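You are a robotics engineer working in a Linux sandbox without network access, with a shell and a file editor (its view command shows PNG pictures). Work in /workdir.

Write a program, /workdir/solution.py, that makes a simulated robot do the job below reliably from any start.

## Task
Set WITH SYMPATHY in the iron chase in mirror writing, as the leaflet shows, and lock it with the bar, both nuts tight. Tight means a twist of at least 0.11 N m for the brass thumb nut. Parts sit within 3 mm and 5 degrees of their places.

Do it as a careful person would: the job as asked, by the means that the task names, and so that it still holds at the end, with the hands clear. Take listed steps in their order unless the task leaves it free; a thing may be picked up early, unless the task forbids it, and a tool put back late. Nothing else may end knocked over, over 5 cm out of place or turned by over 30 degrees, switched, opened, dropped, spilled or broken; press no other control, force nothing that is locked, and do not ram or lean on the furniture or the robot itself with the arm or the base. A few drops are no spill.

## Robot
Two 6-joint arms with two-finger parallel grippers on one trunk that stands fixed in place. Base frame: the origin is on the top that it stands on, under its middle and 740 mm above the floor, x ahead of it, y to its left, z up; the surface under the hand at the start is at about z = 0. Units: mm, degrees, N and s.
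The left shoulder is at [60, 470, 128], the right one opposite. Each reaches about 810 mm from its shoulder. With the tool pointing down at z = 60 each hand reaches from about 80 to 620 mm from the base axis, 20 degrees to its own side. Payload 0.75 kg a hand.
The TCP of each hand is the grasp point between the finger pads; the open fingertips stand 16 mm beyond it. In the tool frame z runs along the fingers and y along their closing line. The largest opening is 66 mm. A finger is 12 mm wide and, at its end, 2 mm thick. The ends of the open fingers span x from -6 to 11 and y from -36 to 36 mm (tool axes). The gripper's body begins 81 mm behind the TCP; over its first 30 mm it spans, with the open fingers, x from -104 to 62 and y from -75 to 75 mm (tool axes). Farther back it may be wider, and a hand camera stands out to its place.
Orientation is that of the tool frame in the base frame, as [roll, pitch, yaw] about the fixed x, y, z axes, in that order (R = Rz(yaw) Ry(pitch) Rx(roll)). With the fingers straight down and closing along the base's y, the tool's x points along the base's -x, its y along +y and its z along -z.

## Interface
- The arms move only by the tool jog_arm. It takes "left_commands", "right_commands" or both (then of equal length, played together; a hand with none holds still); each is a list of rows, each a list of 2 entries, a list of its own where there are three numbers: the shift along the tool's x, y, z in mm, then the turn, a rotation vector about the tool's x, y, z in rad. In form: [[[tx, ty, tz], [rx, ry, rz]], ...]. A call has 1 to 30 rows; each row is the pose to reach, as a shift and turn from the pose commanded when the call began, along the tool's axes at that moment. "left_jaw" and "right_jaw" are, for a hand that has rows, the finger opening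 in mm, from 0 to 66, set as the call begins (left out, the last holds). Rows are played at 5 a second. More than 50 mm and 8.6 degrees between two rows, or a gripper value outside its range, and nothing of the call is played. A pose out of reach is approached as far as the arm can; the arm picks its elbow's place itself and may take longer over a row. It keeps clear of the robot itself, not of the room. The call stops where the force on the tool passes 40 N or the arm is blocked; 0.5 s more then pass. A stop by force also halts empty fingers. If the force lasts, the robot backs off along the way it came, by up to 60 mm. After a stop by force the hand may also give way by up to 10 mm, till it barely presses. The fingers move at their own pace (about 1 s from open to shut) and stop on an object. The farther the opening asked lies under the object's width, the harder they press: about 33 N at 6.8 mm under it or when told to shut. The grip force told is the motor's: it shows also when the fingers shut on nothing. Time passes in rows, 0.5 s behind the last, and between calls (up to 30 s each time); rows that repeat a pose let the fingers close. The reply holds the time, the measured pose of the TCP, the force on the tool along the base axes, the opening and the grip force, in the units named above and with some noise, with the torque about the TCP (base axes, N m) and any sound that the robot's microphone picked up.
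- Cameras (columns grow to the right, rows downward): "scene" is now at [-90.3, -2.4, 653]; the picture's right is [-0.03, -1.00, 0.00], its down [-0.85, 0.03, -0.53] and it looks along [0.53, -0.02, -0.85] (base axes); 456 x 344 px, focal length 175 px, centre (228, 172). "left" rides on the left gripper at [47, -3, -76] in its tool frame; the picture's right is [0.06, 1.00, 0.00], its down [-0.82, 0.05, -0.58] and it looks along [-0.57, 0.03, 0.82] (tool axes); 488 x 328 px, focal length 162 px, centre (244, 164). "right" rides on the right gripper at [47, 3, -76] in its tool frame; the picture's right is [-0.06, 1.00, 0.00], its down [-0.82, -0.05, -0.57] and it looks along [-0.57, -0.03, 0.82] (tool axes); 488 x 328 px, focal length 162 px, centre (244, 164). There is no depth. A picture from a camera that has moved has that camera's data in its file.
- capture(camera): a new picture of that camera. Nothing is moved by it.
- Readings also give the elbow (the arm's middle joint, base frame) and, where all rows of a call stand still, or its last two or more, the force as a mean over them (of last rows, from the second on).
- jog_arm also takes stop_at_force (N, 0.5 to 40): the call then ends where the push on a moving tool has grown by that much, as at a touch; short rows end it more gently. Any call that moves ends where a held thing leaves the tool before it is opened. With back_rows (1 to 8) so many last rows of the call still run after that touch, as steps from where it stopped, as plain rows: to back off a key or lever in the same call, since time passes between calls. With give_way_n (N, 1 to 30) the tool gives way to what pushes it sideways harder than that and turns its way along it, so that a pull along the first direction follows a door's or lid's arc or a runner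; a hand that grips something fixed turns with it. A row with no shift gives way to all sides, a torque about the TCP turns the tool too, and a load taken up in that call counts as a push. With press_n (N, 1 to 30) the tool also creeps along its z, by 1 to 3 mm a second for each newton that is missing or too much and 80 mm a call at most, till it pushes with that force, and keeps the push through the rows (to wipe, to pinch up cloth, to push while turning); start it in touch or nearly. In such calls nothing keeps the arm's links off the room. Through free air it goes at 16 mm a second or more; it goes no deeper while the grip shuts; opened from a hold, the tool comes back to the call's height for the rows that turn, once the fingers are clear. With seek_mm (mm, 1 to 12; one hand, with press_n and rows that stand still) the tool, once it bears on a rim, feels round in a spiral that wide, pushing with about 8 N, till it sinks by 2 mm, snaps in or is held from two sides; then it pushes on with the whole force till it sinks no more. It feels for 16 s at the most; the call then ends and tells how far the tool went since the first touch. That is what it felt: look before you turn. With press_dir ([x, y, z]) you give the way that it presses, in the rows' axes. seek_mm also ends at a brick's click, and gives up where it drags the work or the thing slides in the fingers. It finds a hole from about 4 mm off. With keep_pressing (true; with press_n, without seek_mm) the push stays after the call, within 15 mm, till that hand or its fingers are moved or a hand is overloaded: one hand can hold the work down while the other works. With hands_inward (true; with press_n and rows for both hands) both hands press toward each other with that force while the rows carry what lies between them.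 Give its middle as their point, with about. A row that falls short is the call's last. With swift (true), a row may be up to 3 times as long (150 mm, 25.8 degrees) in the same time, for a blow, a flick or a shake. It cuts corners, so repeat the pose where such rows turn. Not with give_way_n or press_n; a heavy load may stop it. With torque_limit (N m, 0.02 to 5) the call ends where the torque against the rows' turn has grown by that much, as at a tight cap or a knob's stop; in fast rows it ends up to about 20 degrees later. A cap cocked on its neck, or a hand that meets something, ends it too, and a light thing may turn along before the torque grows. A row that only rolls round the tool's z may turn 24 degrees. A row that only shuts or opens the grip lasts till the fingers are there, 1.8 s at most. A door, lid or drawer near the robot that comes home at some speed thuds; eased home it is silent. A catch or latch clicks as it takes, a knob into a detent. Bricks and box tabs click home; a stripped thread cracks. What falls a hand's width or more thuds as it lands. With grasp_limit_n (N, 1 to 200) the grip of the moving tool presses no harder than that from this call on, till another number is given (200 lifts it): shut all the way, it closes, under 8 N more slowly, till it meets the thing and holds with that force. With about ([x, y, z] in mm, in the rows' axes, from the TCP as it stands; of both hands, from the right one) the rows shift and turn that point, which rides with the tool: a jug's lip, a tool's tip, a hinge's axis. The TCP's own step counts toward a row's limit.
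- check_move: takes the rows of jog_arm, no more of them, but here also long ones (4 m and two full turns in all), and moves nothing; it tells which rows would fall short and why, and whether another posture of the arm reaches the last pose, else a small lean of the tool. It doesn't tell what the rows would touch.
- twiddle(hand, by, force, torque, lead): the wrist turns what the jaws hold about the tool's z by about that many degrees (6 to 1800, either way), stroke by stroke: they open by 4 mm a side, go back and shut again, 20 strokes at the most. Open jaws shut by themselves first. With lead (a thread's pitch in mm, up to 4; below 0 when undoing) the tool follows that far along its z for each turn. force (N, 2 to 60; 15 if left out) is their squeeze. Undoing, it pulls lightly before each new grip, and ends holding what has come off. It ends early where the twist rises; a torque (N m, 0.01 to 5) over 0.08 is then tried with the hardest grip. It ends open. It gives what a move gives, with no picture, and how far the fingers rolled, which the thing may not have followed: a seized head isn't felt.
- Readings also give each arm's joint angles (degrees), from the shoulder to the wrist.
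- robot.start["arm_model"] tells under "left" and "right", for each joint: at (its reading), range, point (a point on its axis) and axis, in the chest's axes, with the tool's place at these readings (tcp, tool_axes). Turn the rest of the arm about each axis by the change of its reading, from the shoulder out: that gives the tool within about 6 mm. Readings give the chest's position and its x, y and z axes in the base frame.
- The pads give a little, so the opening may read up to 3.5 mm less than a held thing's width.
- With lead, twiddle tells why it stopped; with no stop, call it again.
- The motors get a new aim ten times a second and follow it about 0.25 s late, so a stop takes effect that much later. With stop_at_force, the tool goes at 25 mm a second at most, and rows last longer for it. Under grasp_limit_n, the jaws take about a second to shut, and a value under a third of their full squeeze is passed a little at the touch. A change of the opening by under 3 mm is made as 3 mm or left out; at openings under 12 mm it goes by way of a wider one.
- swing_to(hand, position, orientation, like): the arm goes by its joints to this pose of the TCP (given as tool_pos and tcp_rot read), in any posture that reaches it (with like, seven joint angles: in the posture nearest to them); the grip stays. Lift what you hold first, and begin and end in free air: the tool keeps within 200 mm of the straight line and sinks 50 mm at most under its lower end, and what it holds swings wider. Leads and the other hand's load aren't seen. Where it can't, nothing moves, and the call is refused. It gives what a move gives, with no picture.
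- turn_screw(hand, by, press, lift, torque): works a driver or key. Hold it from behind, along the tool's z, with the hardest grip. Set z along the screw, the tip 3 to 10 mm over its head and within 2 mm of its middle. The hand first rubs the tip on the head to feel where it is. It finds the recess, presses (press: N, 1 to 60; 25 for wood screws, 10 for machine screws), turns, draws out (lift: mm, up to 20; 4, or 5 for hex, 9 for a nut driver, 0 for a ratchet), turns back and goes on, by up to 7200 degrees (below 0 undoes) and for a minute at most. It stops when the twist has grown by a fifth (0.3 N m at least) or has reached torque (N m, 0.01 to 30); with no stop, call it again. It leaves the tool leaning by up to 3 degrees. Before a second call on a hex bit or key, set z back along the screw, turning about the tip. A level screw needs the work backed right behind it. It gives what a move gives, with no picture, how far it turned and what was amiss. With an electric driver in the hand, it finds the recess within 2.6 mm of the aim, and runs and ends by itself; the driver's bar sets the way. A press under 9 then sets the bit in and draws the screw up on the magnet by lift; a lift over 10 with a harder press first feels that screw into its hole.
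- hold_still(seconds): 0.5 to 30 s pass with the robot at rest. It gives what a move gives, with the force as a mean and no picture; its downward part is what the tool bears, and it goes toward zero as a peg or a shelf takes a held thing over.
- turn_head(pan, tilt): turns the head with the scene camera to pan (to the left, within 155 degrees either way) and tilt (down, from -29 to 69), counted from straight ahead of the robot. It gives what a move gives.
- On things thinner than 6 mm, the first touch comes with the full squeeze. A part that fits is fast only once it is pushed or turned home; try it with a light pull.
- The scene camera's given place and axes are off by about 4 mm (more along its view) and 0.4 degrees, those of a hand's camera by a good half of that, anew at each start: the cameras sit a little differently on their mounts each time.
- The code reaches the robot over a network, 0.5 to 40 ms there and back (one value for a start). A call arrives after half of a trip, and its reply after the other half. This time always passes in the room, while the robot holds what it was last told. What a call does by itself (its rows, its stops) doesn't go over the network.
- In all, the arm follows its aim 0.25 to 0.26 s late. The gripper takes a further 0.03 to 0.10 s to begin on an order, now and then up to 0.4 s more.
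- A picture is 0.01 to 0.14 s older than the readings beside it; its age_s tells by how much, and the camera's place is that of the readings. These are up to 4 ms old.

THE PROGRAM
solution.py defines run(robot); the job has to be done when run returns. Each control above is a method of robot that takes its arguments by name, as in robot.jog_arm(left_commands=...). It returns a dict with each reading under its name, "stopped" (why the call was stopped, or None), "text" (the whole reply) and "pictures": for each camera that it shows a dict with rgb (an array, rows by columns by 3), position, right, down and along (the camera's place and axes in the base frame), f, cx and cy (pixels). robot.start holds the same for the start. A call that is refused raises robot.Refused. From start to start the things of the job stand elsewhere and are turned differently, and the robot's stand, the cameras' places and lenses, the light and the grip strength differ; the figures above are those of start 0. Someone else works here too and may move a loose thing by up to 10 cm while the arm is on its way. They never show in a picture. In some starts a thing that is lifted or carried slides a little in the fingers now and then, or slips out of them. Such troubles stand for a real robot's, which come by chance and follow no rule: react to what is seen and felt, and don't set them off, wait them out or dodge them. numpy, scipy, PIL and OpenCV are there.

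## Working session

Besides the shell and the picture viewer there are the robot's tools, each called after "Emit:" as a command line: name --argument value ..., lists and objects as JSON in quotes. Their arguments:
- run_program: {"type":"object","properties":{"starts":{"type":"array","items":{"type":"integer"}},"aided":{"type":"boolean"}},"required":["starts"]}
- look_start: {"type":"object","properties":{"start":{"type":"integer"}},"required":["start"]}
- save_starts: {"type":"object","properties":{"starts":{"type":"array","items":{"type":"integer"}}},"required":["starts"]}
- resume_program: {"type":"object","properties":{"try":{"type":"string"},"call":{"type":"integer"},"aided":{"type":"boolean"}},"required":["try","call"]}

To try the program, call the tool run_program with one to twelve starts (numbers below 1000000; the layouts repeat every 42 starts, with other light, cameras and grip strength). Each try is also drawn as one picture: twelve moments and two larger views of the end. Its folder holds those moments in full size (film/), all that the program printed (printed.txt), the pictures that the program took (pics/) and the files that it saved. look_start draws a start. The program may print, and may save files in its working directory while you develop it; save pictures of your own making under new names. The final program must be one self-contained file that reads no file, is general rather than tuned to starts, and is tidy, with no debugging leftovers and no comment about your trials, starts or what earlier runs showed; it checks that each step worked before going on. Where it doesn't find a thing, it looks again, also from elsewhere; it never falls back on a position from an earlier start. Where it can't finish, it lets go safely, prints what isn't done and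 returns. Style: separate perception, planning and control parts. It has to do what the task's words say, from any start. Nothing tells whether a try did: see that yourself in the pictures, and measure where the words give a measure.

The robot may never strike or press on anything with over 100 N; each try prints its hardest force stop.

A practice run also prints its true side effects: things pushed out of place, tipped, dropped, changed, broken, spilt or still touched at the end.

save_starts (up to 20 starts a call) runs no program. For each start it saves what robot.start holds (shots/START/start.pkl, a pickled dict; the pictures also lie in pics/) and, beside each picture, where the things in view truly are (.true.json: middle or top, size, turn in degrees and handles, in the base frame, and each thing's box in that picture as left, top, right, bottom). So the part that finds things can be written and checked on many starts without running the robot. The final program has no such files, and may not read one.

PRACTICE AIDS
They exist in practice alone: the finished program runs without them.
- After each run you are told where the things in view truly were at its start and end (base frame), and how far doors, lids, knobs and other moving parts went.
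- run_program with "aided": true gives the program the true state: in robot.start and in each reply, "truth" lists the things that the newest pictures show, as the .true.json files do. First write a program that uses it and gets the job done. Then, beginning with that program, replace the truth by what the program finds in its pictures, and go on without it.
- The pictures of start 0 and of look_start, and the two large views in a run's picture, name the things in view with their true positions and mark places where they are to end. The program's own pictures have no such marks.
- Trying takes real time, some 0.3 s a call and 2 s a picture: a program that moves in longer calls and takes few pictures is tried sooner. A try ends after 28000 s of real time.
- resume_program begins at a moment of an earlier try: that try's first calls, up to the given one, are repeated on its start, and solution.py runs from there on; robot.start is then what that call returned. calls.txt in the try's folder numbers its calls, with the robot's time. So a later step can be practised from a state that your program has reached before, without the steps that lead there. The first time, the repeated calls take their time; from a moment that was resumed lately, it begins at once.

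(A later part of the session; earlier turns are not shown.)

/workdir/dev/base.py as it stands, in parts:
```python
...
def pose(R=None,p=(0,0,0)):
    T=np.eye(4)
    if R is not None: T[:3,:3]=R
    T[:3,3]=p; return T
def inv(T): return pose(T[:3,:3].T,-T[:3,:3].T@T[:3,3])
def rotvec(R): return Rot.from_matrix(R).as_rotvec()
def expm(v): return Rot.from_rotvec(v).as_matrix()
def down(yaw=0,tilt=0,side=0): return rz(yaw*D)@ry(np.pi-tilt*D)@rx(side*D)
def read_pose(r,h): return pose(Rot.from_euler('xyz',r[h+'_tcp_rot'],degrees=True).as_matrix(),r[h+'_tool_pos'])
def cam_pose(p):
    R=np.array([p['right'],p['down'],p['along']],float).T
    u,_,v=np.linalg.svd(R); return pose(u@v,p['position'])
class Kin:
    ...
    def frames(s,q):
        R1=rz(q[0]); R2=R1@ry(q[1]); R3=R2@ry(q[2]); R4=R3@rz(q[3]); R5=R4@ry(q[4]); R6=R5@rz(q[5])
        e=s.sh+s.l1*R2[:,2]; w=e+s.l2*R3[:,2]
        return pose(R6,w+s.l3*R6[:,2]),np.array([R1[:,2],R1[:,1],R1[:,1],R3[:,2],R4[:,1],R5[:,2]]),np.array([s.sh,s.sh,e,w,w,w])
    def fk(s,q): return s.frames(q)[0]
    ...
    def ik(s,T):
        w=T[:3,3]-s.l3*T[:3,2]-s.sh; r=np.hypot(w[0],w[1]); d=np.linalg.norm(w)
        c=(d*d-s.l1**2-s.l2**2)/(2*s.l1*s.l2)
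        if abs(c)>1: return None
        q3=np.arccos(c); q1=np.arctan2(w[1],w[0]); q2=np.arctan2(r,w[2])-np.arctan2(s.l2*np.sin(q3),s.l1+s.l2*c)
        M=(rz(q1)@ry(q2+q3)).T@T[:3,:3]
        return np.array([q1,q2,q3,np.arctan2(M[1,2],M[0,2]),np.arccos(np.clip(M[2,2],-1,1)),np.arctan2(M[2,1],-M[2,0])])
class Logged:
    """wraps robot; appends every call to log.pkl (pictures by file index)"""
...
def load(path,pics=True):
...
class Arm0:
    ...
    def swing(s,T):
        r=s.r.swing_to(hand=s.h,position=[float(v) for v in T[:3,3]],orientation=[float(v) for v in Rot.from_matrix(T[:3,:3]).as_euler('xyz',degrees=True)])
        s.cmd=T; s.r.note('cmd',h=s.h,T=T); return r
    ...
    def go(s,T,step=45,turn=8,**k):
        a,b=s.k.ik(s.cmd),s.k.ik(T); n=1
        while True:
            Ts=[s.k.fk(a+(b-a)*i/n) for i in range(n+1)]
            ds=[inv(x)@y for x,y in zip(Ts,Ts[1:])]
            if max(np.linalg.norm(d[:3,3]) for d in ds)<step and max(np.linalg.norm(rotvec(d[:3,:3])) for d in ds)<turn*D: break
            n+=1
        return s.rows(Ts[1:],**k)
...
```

View /workdir/tmp/a.png

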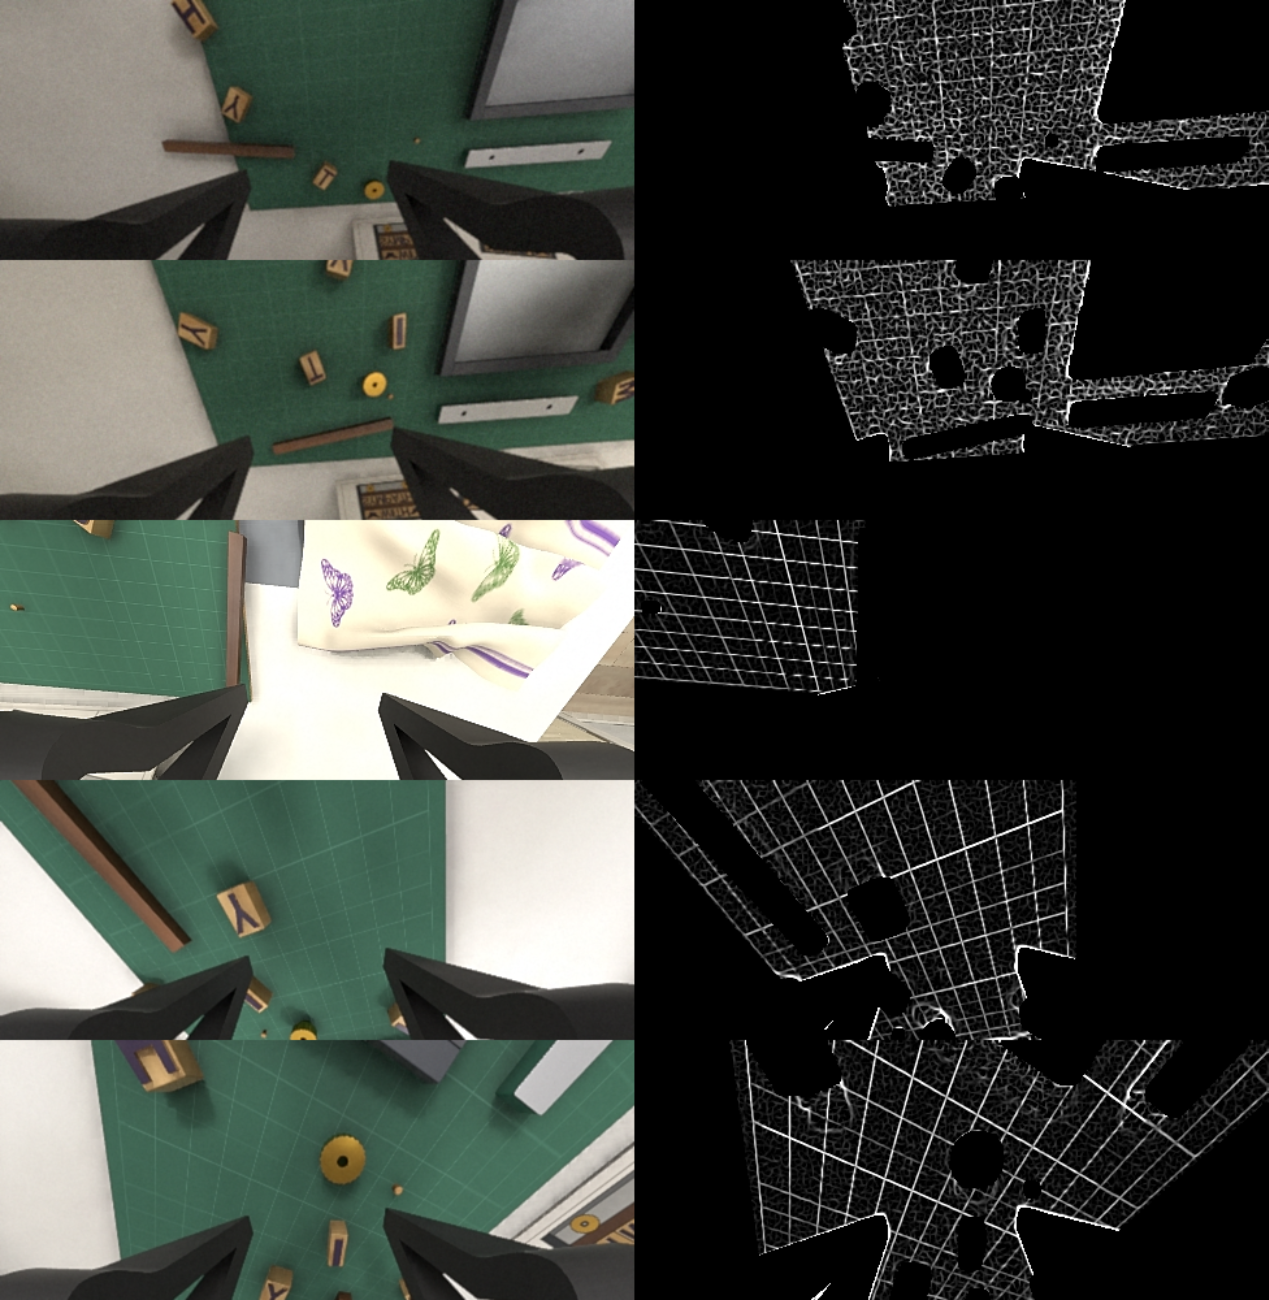

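```bash
cd /workdir; cat > dev/grid.py <<'E'
from base import *
ZM=11.0; PITCH=20.0
def marks(rgb,n=2500):
    f=rgb.astype('f4'); b=cv2.GaussianBlur(f,(0,0),1.0)+4
    green=((b[...,1]>1.25*b[...,0])&(b[...,1]>1.02*b[...,2])&(b[...,1]>25)).astype('u1')
    m=cv2.erode(green,np.ones((9,9),'u1'))
    g=np.log(cv2.GaussianBlur(f@np.float32([.3,.5,.2]),(0,0),1.1)+4)
    gx=cv2.Sobel(g,-1,1,0)/8; gy=cv2.Sobel(g,-1,0,1)/8
    xx=cv2.Sobel(g,-1,2,0)/4; yy=cv2.Sobel(g,-1,0,2)/4; xy=cv2.Sobel(g,-1,1,1)/4
    root=np.sqrt(((xx-yy)/2)**2+xy**2); lam=(xx+yy)/2-root
    a,c=cv2.GaussianBlur((yy-xx)/2*np.maximum(-lam,0),(0,0),2),cv2.GaussianBlur(-xy*np.maximum(-lam,0),(0,0),2)
    ang=np.arctan2(c,a)/2; nx,ny=np.cos(ang),np.sin(ang)
    curv=xx*nx*nx+2*xy*nx*ny+yy*ny*ny
    t=-(gx*nx+gy*ny)/np.minimum(curv,-1e-6)
    s=-curv*m*(np.abs(t)<.6); s[:2]=s[-2:]=0; s[:,:2]=s[:,-2:]=0
    v,u=np.nonzero(s>0.004); o=np.argsort(-s[v,u])[:n]; v,u=v[o],u[o]
    N=np.c_[nx[v,u],ny[v,u]]
    return np.c_[u,v]+.5+t[v,u,None]*N,N,np.minimum(s[v,u],.03)/.03
def rays(uv,K):
    f,cx,cy,k1=K; x=(uv-[cx,cy])/f; x=x*(1+k1*(x**2).sum(-1,keepdims=True)); return np.concatenate([x,np.ones(x.shape[:-1]+(1,))],-1)
def onplane(T,r,z=ZM):
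    d=r@T[:3,:3].T; return T[:3,3]+d*((z-T[2,3])/np.minimum(d[:,2],-1e-3))[:,None]
def families(T,M,K):
    uv,N,w=M; r=rays(uv,K); P=onplane(T,r); Q=onplane(T,rays(uv+N[:,::-1]*[1,-1],K))-P
    fam=(np.abs(Q[:,0])>np.abs(Q[:,1])).astype(int)
    ok=(np.abs(Q[:,:2]).max(1)>.93*np.linalg.norm(Q,axis=1))&(np.linalg.norm(P-T[:3,3],axis=1)<3.2*(T[2,3]-ZM))
    return r,fam,ok
def search(T,M,K,ang=7,dz=16,n=700):
    r,fam,ok=families(T,M,K); w=M[2]
    d=(r@T[:3,:3].T)
    ok&=-d[:,2]>.45*np.linalg.norm(d,axis=1)
    idx=np.nonzero(ok)[0][:n]; d,fam,w=d[idx].astype('f4'),fam[idx],w[idx].astype('f4')
    h=T[2,3]-ZM; st=np.clip(200/h,.8,1.4)
    A=np.arange(-ang,ang+.01,st)*D; G=np.stack(np.meshgrid(A,A,A[::1]),-1).reshape(-1,3); G=G[np.linalg.norm(G,axis=1)<=ang*D*1.1]
    Rs=Rot.from_rotvec(G).as_matrix().astype('f4'); E=np.einsum('gij,nj->gni',Rs,d)
    U=np.where(fam==0,E[...,0],E[...,1])/-E[...,2]; best=(0,)
    for z in np.arange(-dz,dz+.1,4):
        ph=U*np.float32((h+z)*2*np.pi/PITCH); C,S=np.cos(ph),np.sin(ph)
        sc=sum(np.hypot(C@(w*(fam==k)),S@(w*(fam==k))) for k in (0,1))/w.sum(); i=sc.argmax()
        if sc[i]>best[0]: best=(sc[i],i,z)
    return pose(Rs[best[1]].astype(float)@T[:3,:3],T[:3,3]+[0,0,best[2]]),best[0]
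def phase(T,M,K,org):
    r,fam,ok=families(T,M,K); P=onplane(T,r); T=T.copy()
    for k in (0,1):
        s=ok&(fam==k); T[k,3]-=np.angle((M[2][s]*np.exp(2j*np.pi*(P[s,k]-org[k])/PITCH)).sum())*PITCH/2/np.pi
    return T
def resid(T,M,K,org,sel=None):
    if sel is None:
        r,fam,ok=families(T,M,K); P=onplane(T,r); c=P[np.arange(len(P)),fam]; o=np.array(org)[fam]
        sel=(fam,ok,np.round((c-o)/PITCH)*PITCH+o)
    fam,ok,line=sel; r=rays(M[0],K); h=T[2,3]-ZM
    n=np.zeros((len(r),3)); n[np.arange(len(r)),fam]=h; n[:,2]=line-T[fam,3]
    nc=n@T[:3,:3]
    return (K[0]*(nc*r).sum(1)/np.hypot(nc[:,0],nc[:,1]))*ok,sel
def move(T,x): return pose(expm(x[3:6])@T[:3,:3],T[:3,3]+x[:3])
def refine(T,M,K,org):
    for sig in (3,2,1.2,.8,.6,.5,.5):
        e,sel=resid(T,M,K,org); w=M[2]*sel[1]/(1+(e/sig)**2)**2
        J=np.array([(resid(move(T,x),M,K,org,sel)[0]-e)/x.sum() for x in np.diag([.01]*3+[1e-4]*3)]).T
        H=J.T@(J*w[:,None]); T=move(T,-np.linalg.solve(H+1e-3*np.eye(6),J.T@(w*e)))
    ok=sel[1]; inl=ok&(np.abs(e)<.7)
    return T,inl.sum(),inl.sum()/max(ok.sum(),1),np.sqrt(np.mean(e[inl]**2)),np.sqrt(np.diag(np.linalg.inv(H+1e-3*np.eye(6))))*.3
def ortho(rgb,T,K,z,x0,x1,y0,y1,s):
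    xs=np.arange(x1,x0,-1/s)-.5/s; ys=np.arange(y1,y0,-1/s)-.5/s
    X,Y=np.meshgrid(xs,ys,indexing='ij')
    P=(np.stack([X,Y,np.full_like(X,z)],-1)-T[:3,3])@T[:3,:3]
    d=np.maximum(P[...,2],1)
    return cv2.remap(rgb,(K[1]+K[0]*P[...,0]/d-.5).astype('f4'),(K[2]+K[0]*P[...,1]/d-.5).astype('f4'),cv2.INTER_CUBIC)
def views(path):
    L=load(path); out=[]; last=L[0][2]; cmd={}
    for n,k,r in L:
        if n=='note:cmd': cmd[k['h']]=k['T']
        if isinstance(r,dict) and 'left_tool_pos' in r: last=r
        if n=='capture' and k['camera']!='scene':
            h=k['camera']; out.append(dict(h=h,p=r['pictures'][h],read=last,cmd=cmd.get(h)))
    return L[0][2],out
E
cat > tmp/g.py <<'E'
import sys; sys.path.insert(0,'dev')
from grid import *
np.set_printoptions(precision=1,suppress=True,linewidth=150)
K=(161.9,244,164,0)
for run in ('006_start0','006_start1'):
    st,V=views('runs/'+run)
    t=time.time()
    for i,v in enumerate(V):
        T0=cam_pose(v['p']); M=marks(v['p']['rgb']); v['M']=M
        T,sc=search(T0,M,K); T=phase(T,M,K,(2,5)); T,n,fr,rms,sd=refine(T,M,K,(2,5))
        v.update(T=T,n=n,fr=fr,sd=sd)
        if run[-1]=='0' and (i<13 or 68<=i<80): print(i,v['h'],round(sc,2),n,round(fr,2),round(rms,2),T[:3,3]-T0[:3,3],rotvec(T[:3,:3]@T0[:3,:3].T)/D,sd[:3]*10)
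    print(time.time()-t,len(V),sum(v['fr']<.6 for v in V))
    pickle.dump((st,V),open(f'tmp/{run}.pkl','wb'))
E
python3 tmp/g.py
```

```text
0 left 0.99 1737 0.82 0.29 [-3.1  0.2 -3.9] [ 2.8 -2.9 -2.2] [1.1 0.6 0.6]
1 left 0.98 1597 0.78 0.31 [-4.9 -2.5 -2.5] [ 2.9 -3.1 -1.8] [1.  0.6 0.4]
2 left 0.95 1315 0.66 0.29 [-4.3 -3.8 -1.3] [ 2.3 -3.3 -1.9] [0.9 0.7 0.6]
3 left 0.99 2077 0.89 0.28 [-5.3 -4.3 -1.5] [ 3.6 -2.4 -2.2] [0.6 0.5 0.3]
4 left 0.99 2182 0.92 0.28 [-5.2 -4.7 -1.8] [ 3.6 -2.4 -2.3] [0.6 0.6 0.3]
5 left 1.0 2214 0.94 0.28 [-4.7 -5.9 -0. ] [ 3.7 -1.9 -2.7] [1.  0.7 0.3]
6 left 0.97 1896 0.87 0.3 [-10.9   2.5  -9.6] [ 3.2 -1.8 -3. ] [1.  0.8 0.7]
7 left 1.0 2379 0.97 0.25 [-2.8  2.3 -3.7] [ 3.3 -1.7 -3. ] [0.8 0.6 0.2]
8 left 0.99 2029 0.89 0.31 [-2.9  3.1 -3.5] [ 3.1 -1.6 -2.7] [1.3 0.8 0.7]
9 left 0.98 1985 0.87 0.31 [-2.9  3.  -3.3] [ 3.2 -1.7 -2.7] [1.3 0.8 0.7]
10 left 0.99 2289 0.97 0.24 [11.8  3.3 -6.6] [ 2.9 -2.1 -3.3] [0.6 0.6 0.4]
11 left 0.92 996 0.61 0.32 [-11.8   1.5 -10. ] [ 3.  -2.8 -2. ] [1.2 1.  0.5]
12 left 0.91 1138 0.64 0.31 [-11.7   0.3 -10.2] [ 3.1 -2.7 -1.9] [1.1 1.  0.4]
68 right 0.99 2278 0.94 0.27 [ 9.9 -1.3  1.7] [-1.6 -1.5 -1.7] [1.  0.9 0.5]
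69 right 0.99 2176 0.93 0.29 [ 9.5  1.7 -0.6] [-1.5 -1.6 -2. ] [1.  0.5 0.4]
70 right 0.99 2334 0.96 0.25 [-8.3 -2.3  2.2] [-1.1 -1.5 -1.6] [0.7 0.9 0.3]
71 right 1.0 2364 0.98 0.24 [-7.4  4.6 -1.2] [-1.7 -1.3 -1.5] [0.5 0.6 0.2]
72 right 1.0 2387 0.98 0.23 [-6.9  4.6 -1. ] [-1.7 -1.3 -1.6] [0.5 0.6 0.2]
73 right 0.96 737 0.58 0.29 [ 10.2 -12.1  -1.7] [-1.4 -2.7 -2.3] [1.3 2.4 0.9]
74 right 1.0 2164 0.92 0.29 [ 9.5 -0.3  1.2] [-0.8 -2.  -1.8] [0.9 1.  0.3]
75 right 0.99 2310 0.96 0.21 [-3.6 -3.2  2.7] [-0.8 -1.5 -1.6] [1.3 0.7 0.3]
76 right 0.99 2396 0.98 0.23 [10.2  3.3 -0.7] [-1.7 -1.3 -1.6] [0.8 0.4 0.2]
77 right 1.0 2387 0.98 0.23 [10.3  3.3 -0.6] [-1.7 -1.3 -1.7] [0.9 0.5 0.2]
78 right 0.99 2040 0.91 0.26 [ 9.2 -0.5 -0. ] [-1.8 -1.6 -1.5] [0.9 0.8 0.7]
79 right 0.9 602 0.65 0.29 [-7.6  5.4 -1.4] [-0.3 -2.8 -1.5] [2.  1.8 2.9]
14.377501487731934 139 4
13.134444952011108 139 13
```

```bash
cd /workdir; cat > tmp/k.py <<'E'
import sys; sys.path.insert(0,'dev')
from grid import *
np.set_printoptions(precision=4,suppress=True,linewidth=150)
for run in ('006_start0','006_start1'):
    st,V=pickle.load(open(f'tmp/{run}.pkl','rb'))
    for h in ('left','right'):
        W=[v for v in V if v['h']==h and v['n']>1200][:45:2]+[v for v in V if v['h']==h and v['n']>1200][-15:]
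        K=np.array([161.9,244,164,0.]); Ts=[v['T'] for v in W]
        for it in range(5):
            H=np.zeros((4,4)); g=np.zeros(4); E=[]
            for i,v in enumerate(W):
                T=Ts[i]=refine(Ts[i],v['M'],K,(2,5))[0]; M=v['M']
                e,sel=resid(T,M,K,(2,5)); w=M[2]*sel[1]/(1+(e/.5)**2)**2
                J=np.array([(resid(move(T,x),M,K,(2,5),sel)[0]-e)/x.sum() for x in np.diag([.01]*3+[1e-4]*3)]).T
                B=np.array([(resid(T,M,K+x,(2,5),sel)[0]-e)/x.sum() for x in np.diag([.01]*3+[1e-4])]).T
                B=B-J@np.linalg.solve(J.T@(J*w[:,None]),J.T@(B*w[:,None]))
                H+=B.T@(B*w[:,None]); g+=B.T@(w*e); E.append(e[sel[1]&(abs(e)<.7)])
            K=K-np.linalg.solve(H,g)
        print(run,h,K,np.sqrt(np.diag(np.linalg.inv(H)))*.3,np.std(np.concatenate(E)),len(np.concatenate(E)))
E
python3 tmp/k.py
```

```text
006_start0 left [162.8646 243.3289 164.886    0.0002] [0.0761 0.0204 0.0764 0.    ] 0.2859585668691886 57218
006_start0 right [162.1913 244.0472 164.4061   0.0005] [0.0687 0.0201 0.0679 0.    ] 0.26259108362832495 63035
006_start1 left [161.1331 243.6297 163.881    0.0009] [0.0521 0.0178 0.0431 0.    ] 0.2753756721857829 75324
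006_start1 right [163.2058 243.8316 164.8464   0.0002] [0.0725 0.0203 0.0688 0.    ] 0.2753310261490491 59913
```

```bash
cd /workdir; cat > tmp/e.py <<'E'
import sys; sys.path.insert(0,'dev')
from grid import *
np.set_printoptions(precision=1,suppress=True,linewidth=170)
KS={('006_start0','left'):[162.8646,243.3289,164.886,0],('006_start0','right'):[162.1913,244.0472,164.4061,0],('006_start1','left'):[161.1331,243.6297,163.881,0],('006_start1','right'):[163.2058,243.8316,164.8464,0]}
for run in ('006_start0','006_start1'):
    st,V=pickle.load(open(f'tmp/{run}.pkl','rb'))
    tr=st['truth']
    for i,v in enumerate(V):
        K=v['K']=KS[run,v['h']]
        if v['n']<400 or v['fr']<.5: v['ok']=False; continue
        T=refine(v['T'],v['M'],K,(2,5))[0]
        # choose the cell by the true things' wood and the mat's green
        f=cv2.GaussianBlur(v['p']['rgb'].astype('f4'),(0,0),1)+4
        green=(f[...,1]>1.25*f[...,0])&(f[...,1]>1.02*f[...,2]); wood=(f[...,0]>1.4*f[...,2])&(f[...,0]>1.1*f[...,1])
        def look(T,P,m):
            Q=(P-T[:3,3])@T[:3,:3]; u=K[1]+K[0]*Q[:,0]/Q[:,2]; w=K[2]+K[0]*Q[:,1]/Q[:,2]
            ok=(Q[:,2]>0)&(u>0)&(u<487)&(w>0)&(w<327); return m[w[ok].astype(int),u[ok].astype(int)].sum()
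        g=np.stack(np.meshgrid(*[np.linspace(-.5,.5,5)]*3),-1).reshape(-1,3)
        B=np.vstack([(g*t['size'])@rz(t['yaw']*D).T+t['centre'] for t in tr if t['tilt']==0 and 'block' in t['name']])
        c=tr[0]['centre']; g2=np.stack(np.meshgrid(np.linspace(-65,65,20),np.linspace(-99,99,30),[-10]),-1).reshape(-1,3)+c
        sc={(a,b):look(pose(T[:3,:3],T[:3,3]+[a,b,0]),B,wood)-look(pose(T[:3,:3],T[:3,3]+[a,b,0]),np.vstack([B,g2]),green) for a in(-20,0,20) for b in (-20,0,20)}
        a,b=max(sc,key=sc.get); T[:2,3]+=a,b; v['T']=T; v['ok']=True
    pickle.dump((st,V),open(f'tmp/{run}b.pkl','wb'))
    for h in ('left','right'):
        d=np.array([v['T'][:3,3]-v['p']['position'] for v in V if v['h']==h and v['ok']]); print(run,h,d.mean(0),d.std(0),d.min(0),d.max(0))
st,V=pickle.load(open('tmp/006_start0b.pkl','rb'))
ims=[]
W=[v for v in V if v['ok']]; W=W[:13]+W[48:78]+W[112:]
for v in W:
    im=v['p']['rgb'].copy(); o=ortho(im,v['T'],v['K'],11,172,492,-375,445,2).astype('f4')
    m=np.ones(im.shape[:2],'u1'); m[130:]=0; m=ortho(m,v['T'],v['K'],11,172,492,-375,445,2); o[m==0]=np.nan; ims.append(o.astype('f2'))
M=np.vstack([np.nan_to_num(np.nanmedian(np.array([i[k:k+80] for i in ims],'f4'),0)) for k in range(0,640,80)])
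M=np.clip(M*1.5,0,255).astype('u1')
for x in range(182,492,100): cv2.line(M,(0,int((492-x)*2)),(30,int((492-x)*2)),(255,0,0),1); cv2.putText(M,str(x),(30,int((492-x)*2)),0,.4,(255,0,0))
for y in range(-365,445,100): cv2.line(M,(int((445-y)*2),0),(int((445-y)*2),30),(255,0,0),1); cv2.putText(M,str(y),(int((445-y)*2),30),0,.4,(255,0,0))
cv2.imwrite('tmp/a.png',M[:,:,::-1])
E
python3 tmp/e.py 2>&1 | grep -v Warn
```

```text
  M=np.vstack([np.nan_to_num(np.nanmedian(np.array([i[k:k+80] for i in ims],'f4'),0)) for k in range(0,640,80)])
006_start0 left [-8.5 -1.1 -5.7] [2.6 2.  3.7] [-11.2  -5.4  -9.1] [-3.5  2.4  1.3]
006_start0 right [-8.3  3.1 -0.8] [3.6 4.2 1.9] [-13.6  -7.5  -4.2] [16.6  7.3  3.9]
006_start1 left [-7.3 -1.  -3.8] [6.  4.2 3.5] [-11.2  -9.   -7.1] [17.1  3.2  2.6]
006_start1 right [-12.6   8.5  -3. ] [5.  1.9 1.4] [-17.8   2.5  -7. ] [ 6.9 10.3  0.2]
```

View /workdir/tmp/a.png

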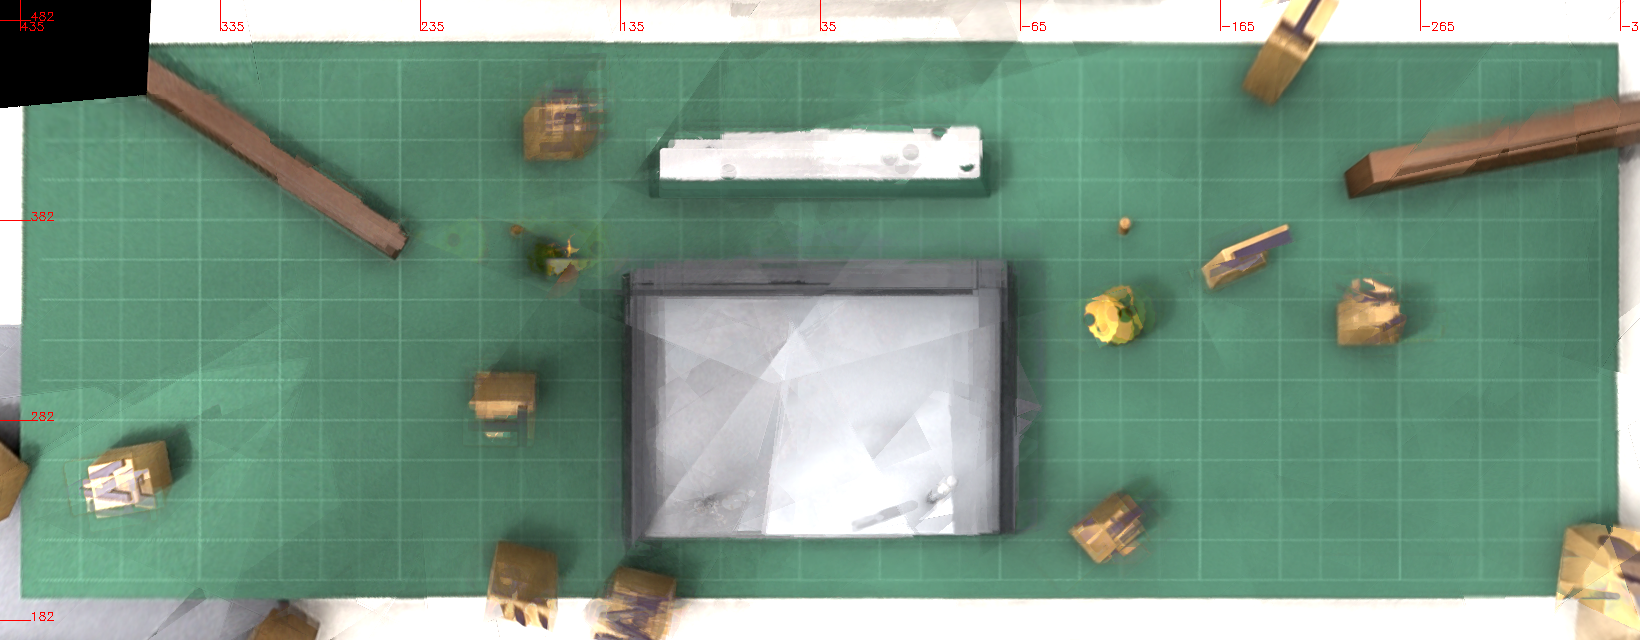

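```bash
cd /workdir; cat > dev/plot.py <<'E'
import cv2,numpy as np
def panel(series,w=560,h=170,title='',line=False):
    im=np.full((h,w,3),255,'u1'); xs=np.concatenate([np.asarray(s[0],float) for s in series]); ys=np.concatenate([np.asarray(s[1],float) for s in series])
    x0,x1,y0,y1=xs.min(),xs.max()+1e-9,ys.min(),ys.max()+1e-9
    if y0<0<y1: y=int(h-8-(0-y0)/(y1-y0)*(h-24)); cv2.line(im,(0,y),(w,y),(200,200,200))
    for s,c in zip(series,[(255,0,0),(0,0,255),(0,150,0),(0,0,0),(200,0,200),(0,180,180)]):
        P=np.c_[50+(np.asarray(s[0])-x0)/(x1-x0)*(w-60),h-8-(np.asarray(s[1])-y0)/(y1-y0)*(h-24)].astype(int)
        for p in P: cv2.circle(im,tuple(int(v) for v in p),2,c,-1)
        if line: cv2.polylines(im,[P.astype('i4')],False,c)
    cv2.putText(im,f'{y1:.2f}',(0,22),0,.4,(0,0,0)); cv2.putText(im,f'{y0:.2f}',(0,h-4),0,.4,(0,0,0)); cv2.putText(im,f'{title}  x:{x0:.1f}..{x1:.1f}',(60,11),0,.4,(0,0,0)); cv2.rectangle(im,(0,0),(w-1,h-1),(150,150,150))
    return im
def save(ps,cols,path='tmp/a.png'):
    while len(ps)%cols: ps.append(ps[0]*0+255)
    cv2.imwrite(path,np.vstack([np.hstack(ps[i:i+cols]) for i in range(0,len(ps),cols)]))
E
cat > tmp/j.py <<'E'
import sys; sys.path.insert(0,'dev')
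from grid import *; from plot import *
np.set_printoptions(precision=2,suppress=True,linewidth=170)
st,V=pickle.load(open('tmp/006_start0b.pkl','rb'))
ps=[]; S={}
for h in ('left','right'):
    k=Kin(st,h); W=[v for v in V if v['h']==h and v['ok']][:66]
    M=np.mean([inv(read_pose(v['read'],h))@cam_pose(v['p']) for v in W],0); print(h,M[:3],k.l1,k.l2,k.l3)
    print('mount scatter',np.std([(inv(read_pose(v['read'],h))@cam_pose(v['p']))[:3,3] for v in W],0))
    qr=np.array([k.ik(cam_pose(v['p'])@inv(M)) for v in W]); qc=np.array([k.ik(v['cmd']) for v in W])
    qt=np.array([k.ik(pose(p=(8,0,0))@v['T']@inv(M)) for v in W])
    ja=np.array([v['read'][h+'_joint angles'] for v in W])[:,[0,1,3,4,5,6]]; sg=np.array([-1,1,1,-1,1,-1]) if h=='left' else np.ones(6)
    print('ik-joints',(qr/D-ja*sg).mean(0),(qr/D-ja*sg).std(0))
    S[h]=qr,qc,qt
for j in range(6):
    n=lambda h:np.arange(len(S[h][0]))
    ps+=[panel([(n(h),(S[h][0]-S[h][1])[:,j]/D) for h in S],title=f'read-cmd j{j}',line=True),panel([(n(h),np.clip(np.diff(S[h][1][:,j],prepend=0)/D,-1,1)) for h in S],title=f'dcmd j{j}',line=True),panel([(n(h),(S[h][2]-S[h][0])[:,j]/D-np.median((S[h][2]-S[h][0])[:,j]/D)) for h in S],title=f'true-read j{j} '+str([round(np.median((S[h][2]-S[h][0])[:,j]/D),1).item() for h in S]),line=True)]
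save(ps,3)
E
python3 tmp/j.py
```

```text
left [[  0.06  -0.82  -0.57  47.36]
 [  1.     0.05   0.03  -2.87]
 [  0.    -0.58   0.82 -76.  ]] 305.8356911807384 300.05697792252727 199.72668825172062
mount scatter [0.63 0.35 0.23]
ik-joints [ -0.08  11.13 -11.13   0.04  -0.06  -0.12] [0.04 0.05 0.09 0.04 0.05 0.06]
right [[ -0.06  -0.82  -0.57  47.35]
 [  1.    -0.05  -0.03   2.61]
 [ -0.    -0.58   0.82 -76.03]] 305.91797920357675 299.9600806774128 199.8190431365339
mount scatter [0.4  0.58 0.22]
ik-joints [  0.1   11.19 -11.16  -0.05  -0.02   0.14] [0.06 0.05 0.08 0.05 0.08 0.06]
```

View /workdir/tmp/a.png

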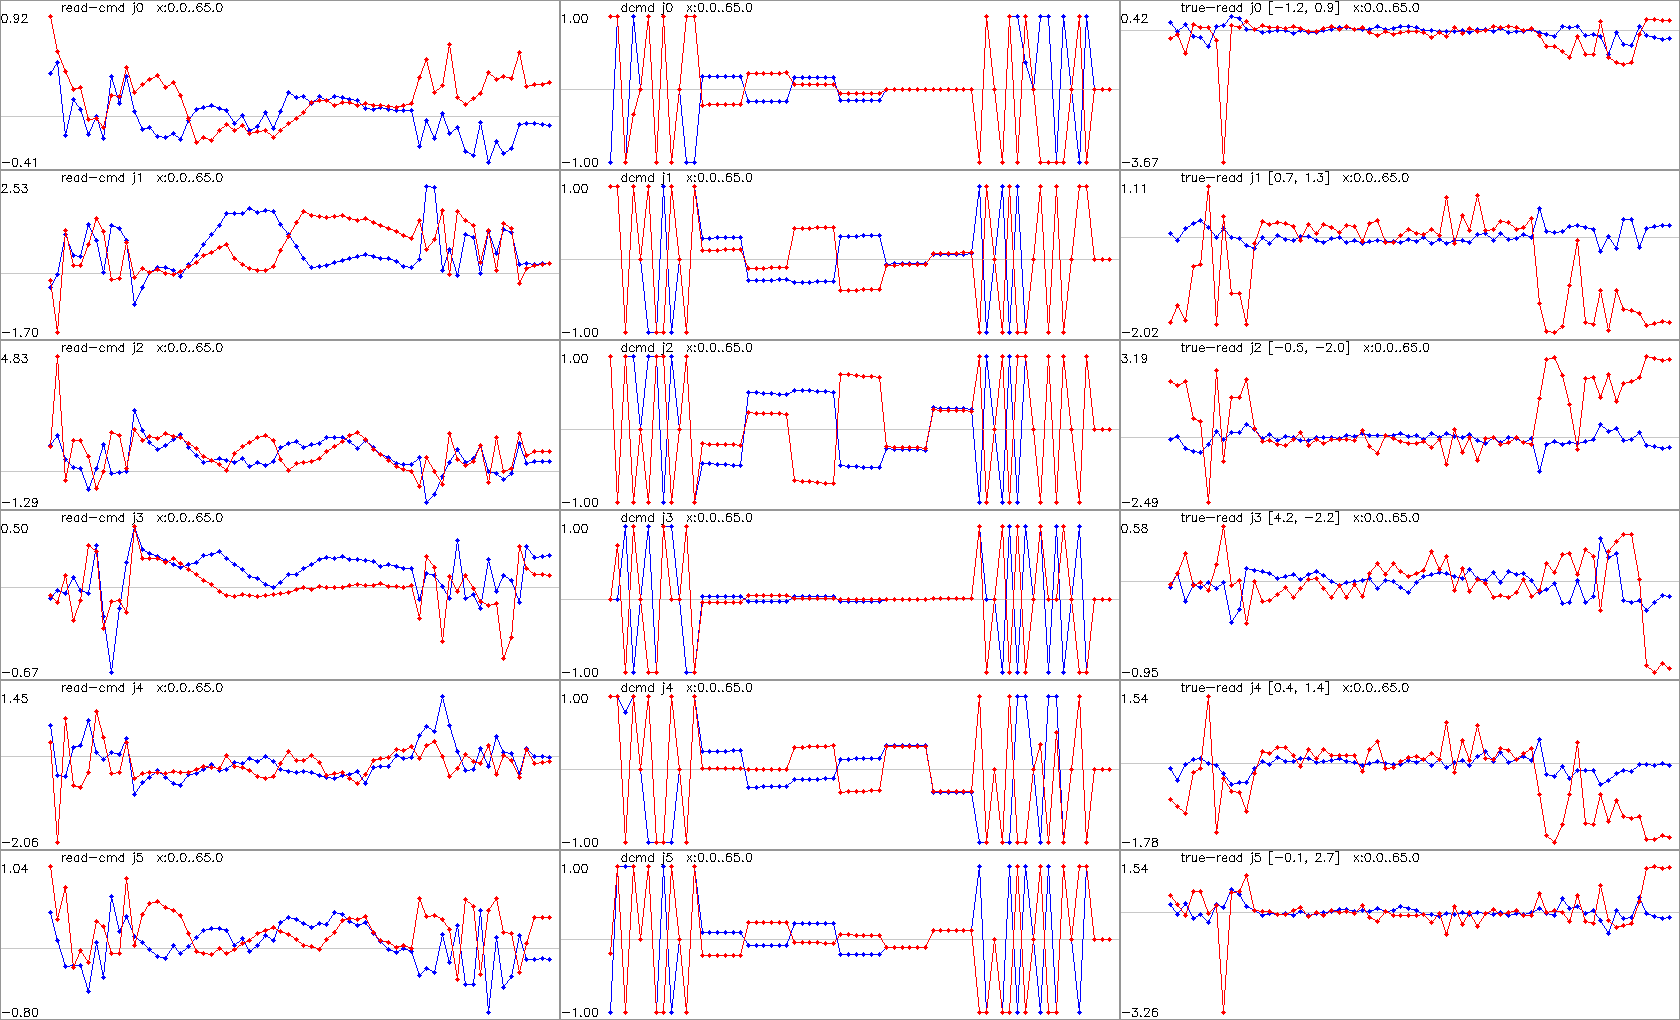

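```bash
cd /workdir; cat > tmp/m.py <<'E'
import sys; sys.path.insert(0,'dev')
from grid import *; from plot import *
from scipy.optimize import least_squares
np.set_printoptions(precision=2,suppress=True,linewidth=190)
ps=[]
for run in ('006_start0','006_start1'):
  st,V=pickle.load(open(f'tmp/{run}b.pkl','rb'))
  for h in ('left','right'):
    k=Kin(st,h); W=[v for v in V if v['h']==h and v['ok']][:66]
    M=inv(read_pose(st,h))@cam_pose(st['pictures'][h])
    Q=np.array([k.ik(cam_pose(v['p'])@inv(M)) for v in W]); Ts=[pose(p=(8,0,0))@v['T'] for v in W]
    def grav(q):
        T,a,p=k.frames(q); pts=[(p[1]+p[2])/2,(p[2]+p[3])/2,p[3]+70*T[:3,2]-10*T[:3,0]]; ms=[.8,.8,.9]; first=[0,0,1,2,2,2]
        return np.array([sum(m*np.dot(a[j],np.cross(c-p[j],[0,0,-9.81e-3])) for c,m in list(zip(pts,ms))[first[j]:]) for j in range(6)])
    G=np.array([grav(q) for q in Q])
    def res(x):
        out=[]
        for q,g,T in zip(Q,G,Ts):
            P=pose(expm(x[18:21]*D),x[21:24])@k.fk(q+(x[:6]+x[12:18]*g)*D)@move(M,np.r_[x[6:9],x[9:12]*D])
            out.append(np.r_[T[:3,3]-P[:3,3],rotvec(T[:3,:3]@P[:3,:3].T)/D*3])
        return np.array(out)
    prior=np.r_[[3]*6,[2]*3,[.3]*3,[1]*6,[.1]*3,[.5]*3]
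    s=least_squares(lambda x:np.r_[res(x).ravel(),x/prior*.4],np.zeros(24),loss='cauchy',f_scale=.7); x=s.x; r=res(x)
    print(run,h,'off',x[:6],'mount',x[6:12],'\n   sag',x[12:18],'base',x[18:],'mad',np.median(abs(r),0))
    n=np.arange(len(r)); r=np.clip(r,-4,4)
    ps+=[panel([(n,r[:,j]) for j in range(3)],title=h+' pos',line=True,w=700),panel([(n,r[:,j]/3) for j in range(3,6)],title=h+' rot',line=True,w=700)]
save(ps,2)
E
python3 tmp/m.py
```

```text
006_start0 left off [-1.15  0.15  0.4   4.2   0.04 -0.2 ] mount [-0.78  1.08 -0.03 -0.03 -0.07 -0.02] 
   sag [-0.   -0.01 -0.03 -0.46 -0.03 -0.34] base [ 0.03  0.11 -0.33  0.16 -0.95 -0.15] mad [0.21 0.2  0.12 0.16 0.18 0.08]
006_start0 right off [ 0.14  0.42  0.89 -1.76 -0.38  2.85] mount [ 4.03  0.59 -4.8   0.18 -0.33  0.01] 
   sag [-0.   -0.02 -0.07 -0.43 -0.52 -0.24] base [-0.01 -0.35  0.44  0.13  0.66 -0.52] mad [0.36 0.17 0.4  0.36 0.33 0.11]
006_start1 left off [-1.19  0.23 -0.83  3.72  0.91  3.13] mount [-2.89  0.36  1.25 -0.14  0.12  0.02] 
   sag [-0.   -0.01  0.09  0.17  0.3   0.22] base [ 0.07  0.27 -0.05  0.1  -1.79 -0.27] mad [0.18 0.14 0.13 0.09 0.09 0.05]
006_start1 right off [ 1.74 -0.42 -0.48 -3.09 -2.63 -1.4 ] mount [ 0.24  3.64  0.56  0.02 -0.31 -0.04] 
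   sag [ 0.    0.02  0.27 -0.02 -0.04  0.02] base [-0.26 -0.05 -0.85 -0.14  3.47 -3.34] mad [0.24 0.19 0.18 0.23 0.18 0.14]
```

View /workdir/tmp/a.png

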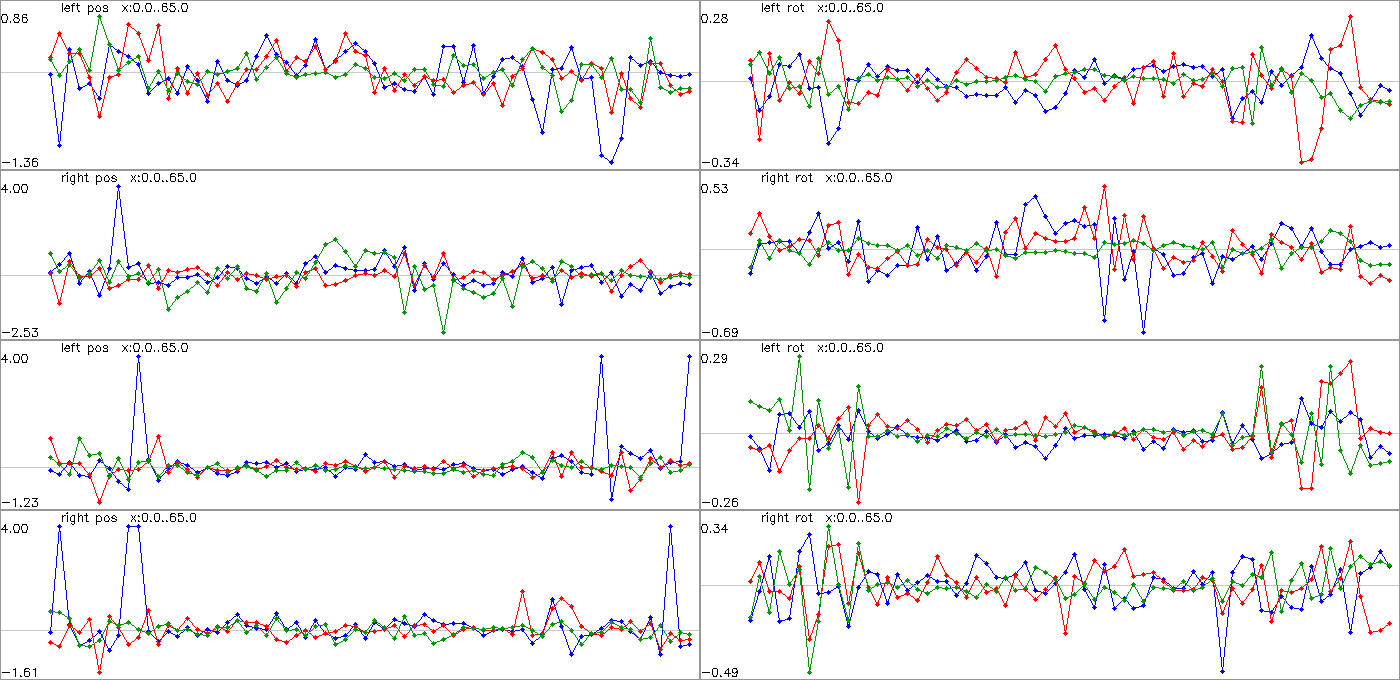

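```bash
cd /workdir
cat > tmp/m2.py <<'E'
import sys; sys.path.insert(0,'dev')
from grid import *; from plot import *
import copy
from scipy.optimize import least_squares
np.set_printoptions(precision=2,suppress=True,linewidth=190)
for run in ('006_start0','006_start1'):
  st,V=pickle.load(open(f'tmp/{run}b.pkl','rb'))
  for h in ('left','right'):
    k=Kin(st,h); W=[v for v in V if v['h']==h and v['ok'] and v['n']>900][:66]
    W=[v for i,v in enumerate(W) if i==0 or np.linalg.norm(v['cmd'][:3,3]-W[i-1]['cmd'][:3,3])>5 or i%10==0]
    M=inv(read_pose(st,h))@cam_pose(st['pictures'][h])
    Q=np.array([k.ik(cam_pose(v['p'])@inv(M)) for v in W]); Ts=[pose(p=(8,0,0))@v['T'] for v in W]
    def grav(q):
        T,a,p=k.frames(q); pts=[(p[1]+p[2])/2,(p[2]+p[3])/2,p[3]+70*T[:3,2]-10*T[:3,0]]; ms=[.8,.8,.9]; first=[0,0,1,2,2,2]
        return np.array([sum(m*np.dot(a[j],np.cross(c-p[j],[0,0,-9.81e-3])) for c,m in list(zip(pts,ms))[first[j]:]) for j in range(6)])
    G=np.array([grav(q) for q in Q])
    def res(x):
        out=[]; kk=copy.copy(k); kk.l1+=x[30]; kk.l2+=x[31]; kk.l3+=x[32]
        for q,g,T in zip(Q,G,Ts):
            P=pose(p=k.sh)@pose(expm(x[18:21]*D),x[21:24])@pose(p=-k.sh)@kk.fk(q+(x[:6]+x[12:18]*g+x[24:30]*(q-Q.mean(0)))*D)@move(M,np.r_[x[6:9],x[9:12]*D])
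            d=T[:3,3]-P[:3,3]; d[:2]=(d[:2]+10)%20-10
            out.append(np.r_[d,rotvec(T[:3,:3]@P[:3,:3].T)/D*3])
        return np.array(out)
    x0=None
    for name,sag,base,gain,ln in [('all',1,1,1,1),('none',0,0,0,0),('sag',1,0,0,0),('base',0,1,0,0),('gain',0,0,1,0),('len',0,0,0,1)]:
        prior=np.r_[[3]*6,[3]*3,[.3]*3,[sag]*6,[.2*base]*3,[3*base]*3,[gain]*6,[2*ln]*3]; f=prior>0
        def full(y): x=np.zeros(33); x[f]=y; return x
        s=least_squares(lambda y:np.r_[res(full(y)).ravel(),y/prior[f]*.3],np.zeros(f.sum()) if x0 is None else x0[f],loss='cauchy',f_scale=1,max_nfev=15); x=full(s.x); r=res(x)
        if x0 is None: x0=x; print(run,h,len(W),'off',x[:6],'mount',x[6:12],'sag',x[12:18],'\n base',x[18:24],'gain',x[24:30],'len',x[30:])
        print('   ',name,round(s.cost,1),r.std(0))
E
python3 tmp/m2.py
cat > solution.py <<'E'
import sys; sys.path.insert(0,'/workdir/dev')
from base import *
def run(robot):
    t0=time.time()
    robot=Logged(robot); rng=np.random.default_rng(int(robot.start['left_tool_pos'][0]*10))
    A={h:Arm0(robot,h) for h in ('left','right')}
    park={'left':pose(down(0),(300,430,220)),'right':pose(down(0),(300,-430,220))}
    for h in A: A[h].swing(park[h])
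    for h,sg in (('left',1),('right',-1)):
        a=A[h]; n=0
        while n<5:
            T=pose(down(rng.uniform(-130,130)-sg*50),(rng.uniform(230,430),35+sg*rng.uniform(-80,330),rng.uniform(90,120)))
            q=a.k.ik(T)
            if q is None or q[2]<25*D or abs(q[5])>165*D or q[4]>120*D: continue
            n+=1
            a.go(T)
            for s in (.5,.5,1,2): robot.hold_still(seconds=s)
            for amp in (.1,.2,.5,.5,1,1,2,2,3):
                q=q+rng.uniform(-1,1,6)*amp*D; a.go(a.k.fk(q)); robot.hold_still(seconds=.5)
        a.go(park[h],step=110,turn=22,swift=True)
    print('wall',time.time()-t0,time.strftime('%X'))
E
```

```text
006_start0 left 27 off [-1.42  0.71 -0.13  4.17  0.12 -0.14] mount [-0.77  1.22 -0.85 -0.02 -0.08 -0.01] sag [-0.   -0.11  0.08 -0.53 -0.57 -0.13] 
 base [ 0.15  0.14 -0.01  2.5  -1.32 -0.63] gain [-0.12  0.62  0.03  0.07 -0.15 -0.01] len [-0.98  0.27 -0.38]
    all 8.5 [0.46 0.3  0.31 0.28 0.45 0.25]
    none 16.7 [0.63 0.5  0.72 0.31 0.5  0.28]
    sag 12.7 [0.61 0.5  0.35 0.36 0.47 0.25]
    base 9.5 [0.5  0.31 0.31 0.28 0.48 0.27]
    gain 10.4 [0.47 0.4  0.34 0.32 0.45 0.33]
    len 12.6 [0.59 0.51 0.3  0.31 0.51 0.28]
006_start0 right 21 off [ 0.59 -0.22 -0.93 -1.91 -0.15  2.89] mount [ 3.73  0.58 -3.78  0.18 -0.31  0.02] sag [ 0.    0.01  0.42 -0.03 -0.41 -0.03] 
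 base [-0.08 -0.09  0.    2.72  1.49 -0.77] gain [ 0.05  0.25  0.3   0.11  0.2  -0.01] len [-1.37  0.74 -1.55]
    all 9.3 [0.54 0.41 0.35 0.52 0.43 0.23]
    none 12.9 [0.62 0.57 0.63 0.57 0.43 0.26]
    sag 12.1 [0.63 0.6  0.42 0.6  0.46 0.26]
    base 10.0 [0.57 0.43 0.4  0.54 0.45 0.24]
    gain 11.4 [0.62 0.51 0.46 0.52 0.43 0.29]
    len 11.5 [0.62 0.58 0.45 0.57 0.44 0.26]
006_start1 left 27 off [-1.13  0.53 -0.4   3.69  0.72  2.42] mount [-3.2   1.38  0.05 -0.15  0.12  0.67] sag [ 0.   -0.07  0.01 -0.12  0.13 -0.03] 
 base [ 0.17  0.29 -0.17  0.59 -0.79 -0.06] gain [-0.43 -0.15 -0.38 -0.13 -0.28 -0.06] len [0.21 0.55 0.05]
    all 11.2 [0.49 0.52 0.32 0.18 0.35 0.35]
    none 18.1 [0.79 0.56 0.72 0.27 0.41 0.39]
    sag 14.6 [0.81 0.55 0.34 0.25 0.39 0.39]
    base 9.7 [0.48 0.4  0.32 0.19 0.39 0.39]
    gain 9.7 [0.44 0.41 0.35 0.24 0.37 0.4 ]
    len 14.8 [0.75 0.59 0.36 0.26 0.42 0.39]
006_start1 right 25 off [ 0.93  0.09 -0.59 -3.03 -2.61 -1.39] mount [ 0.27  3.47  0.06  0.02 -0.31 -0.04] sag [-0.   -0.03  0.24 -0.34 -0.16 -0.23] 
 base [-0.32 -0.14  0.   -7.09  2.8   1.2 ] gain [-0.18  0.52  0.26 -0.27  0.03 -0.06] len [-2.22  0.5   0.03]
    all 12.2 [0.38 0.63 0.25 0.47 0.42 0.46]
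    none 35.2 [1.35 1.31 0.55 0.46 0.86 0.62]
    sag 32.8 [1.14 1.5  0.41 0.47 0.84 0.58]
    base 13.7 [0.45 0.66 0.3  0.47 0.42 0.51]
    gain 30.3 [0.66 1.78 0.39 0.47 0.8  0.56]
    len 33.6 [1.09 1.6  0.46 0.47 0.85 0.61]
```

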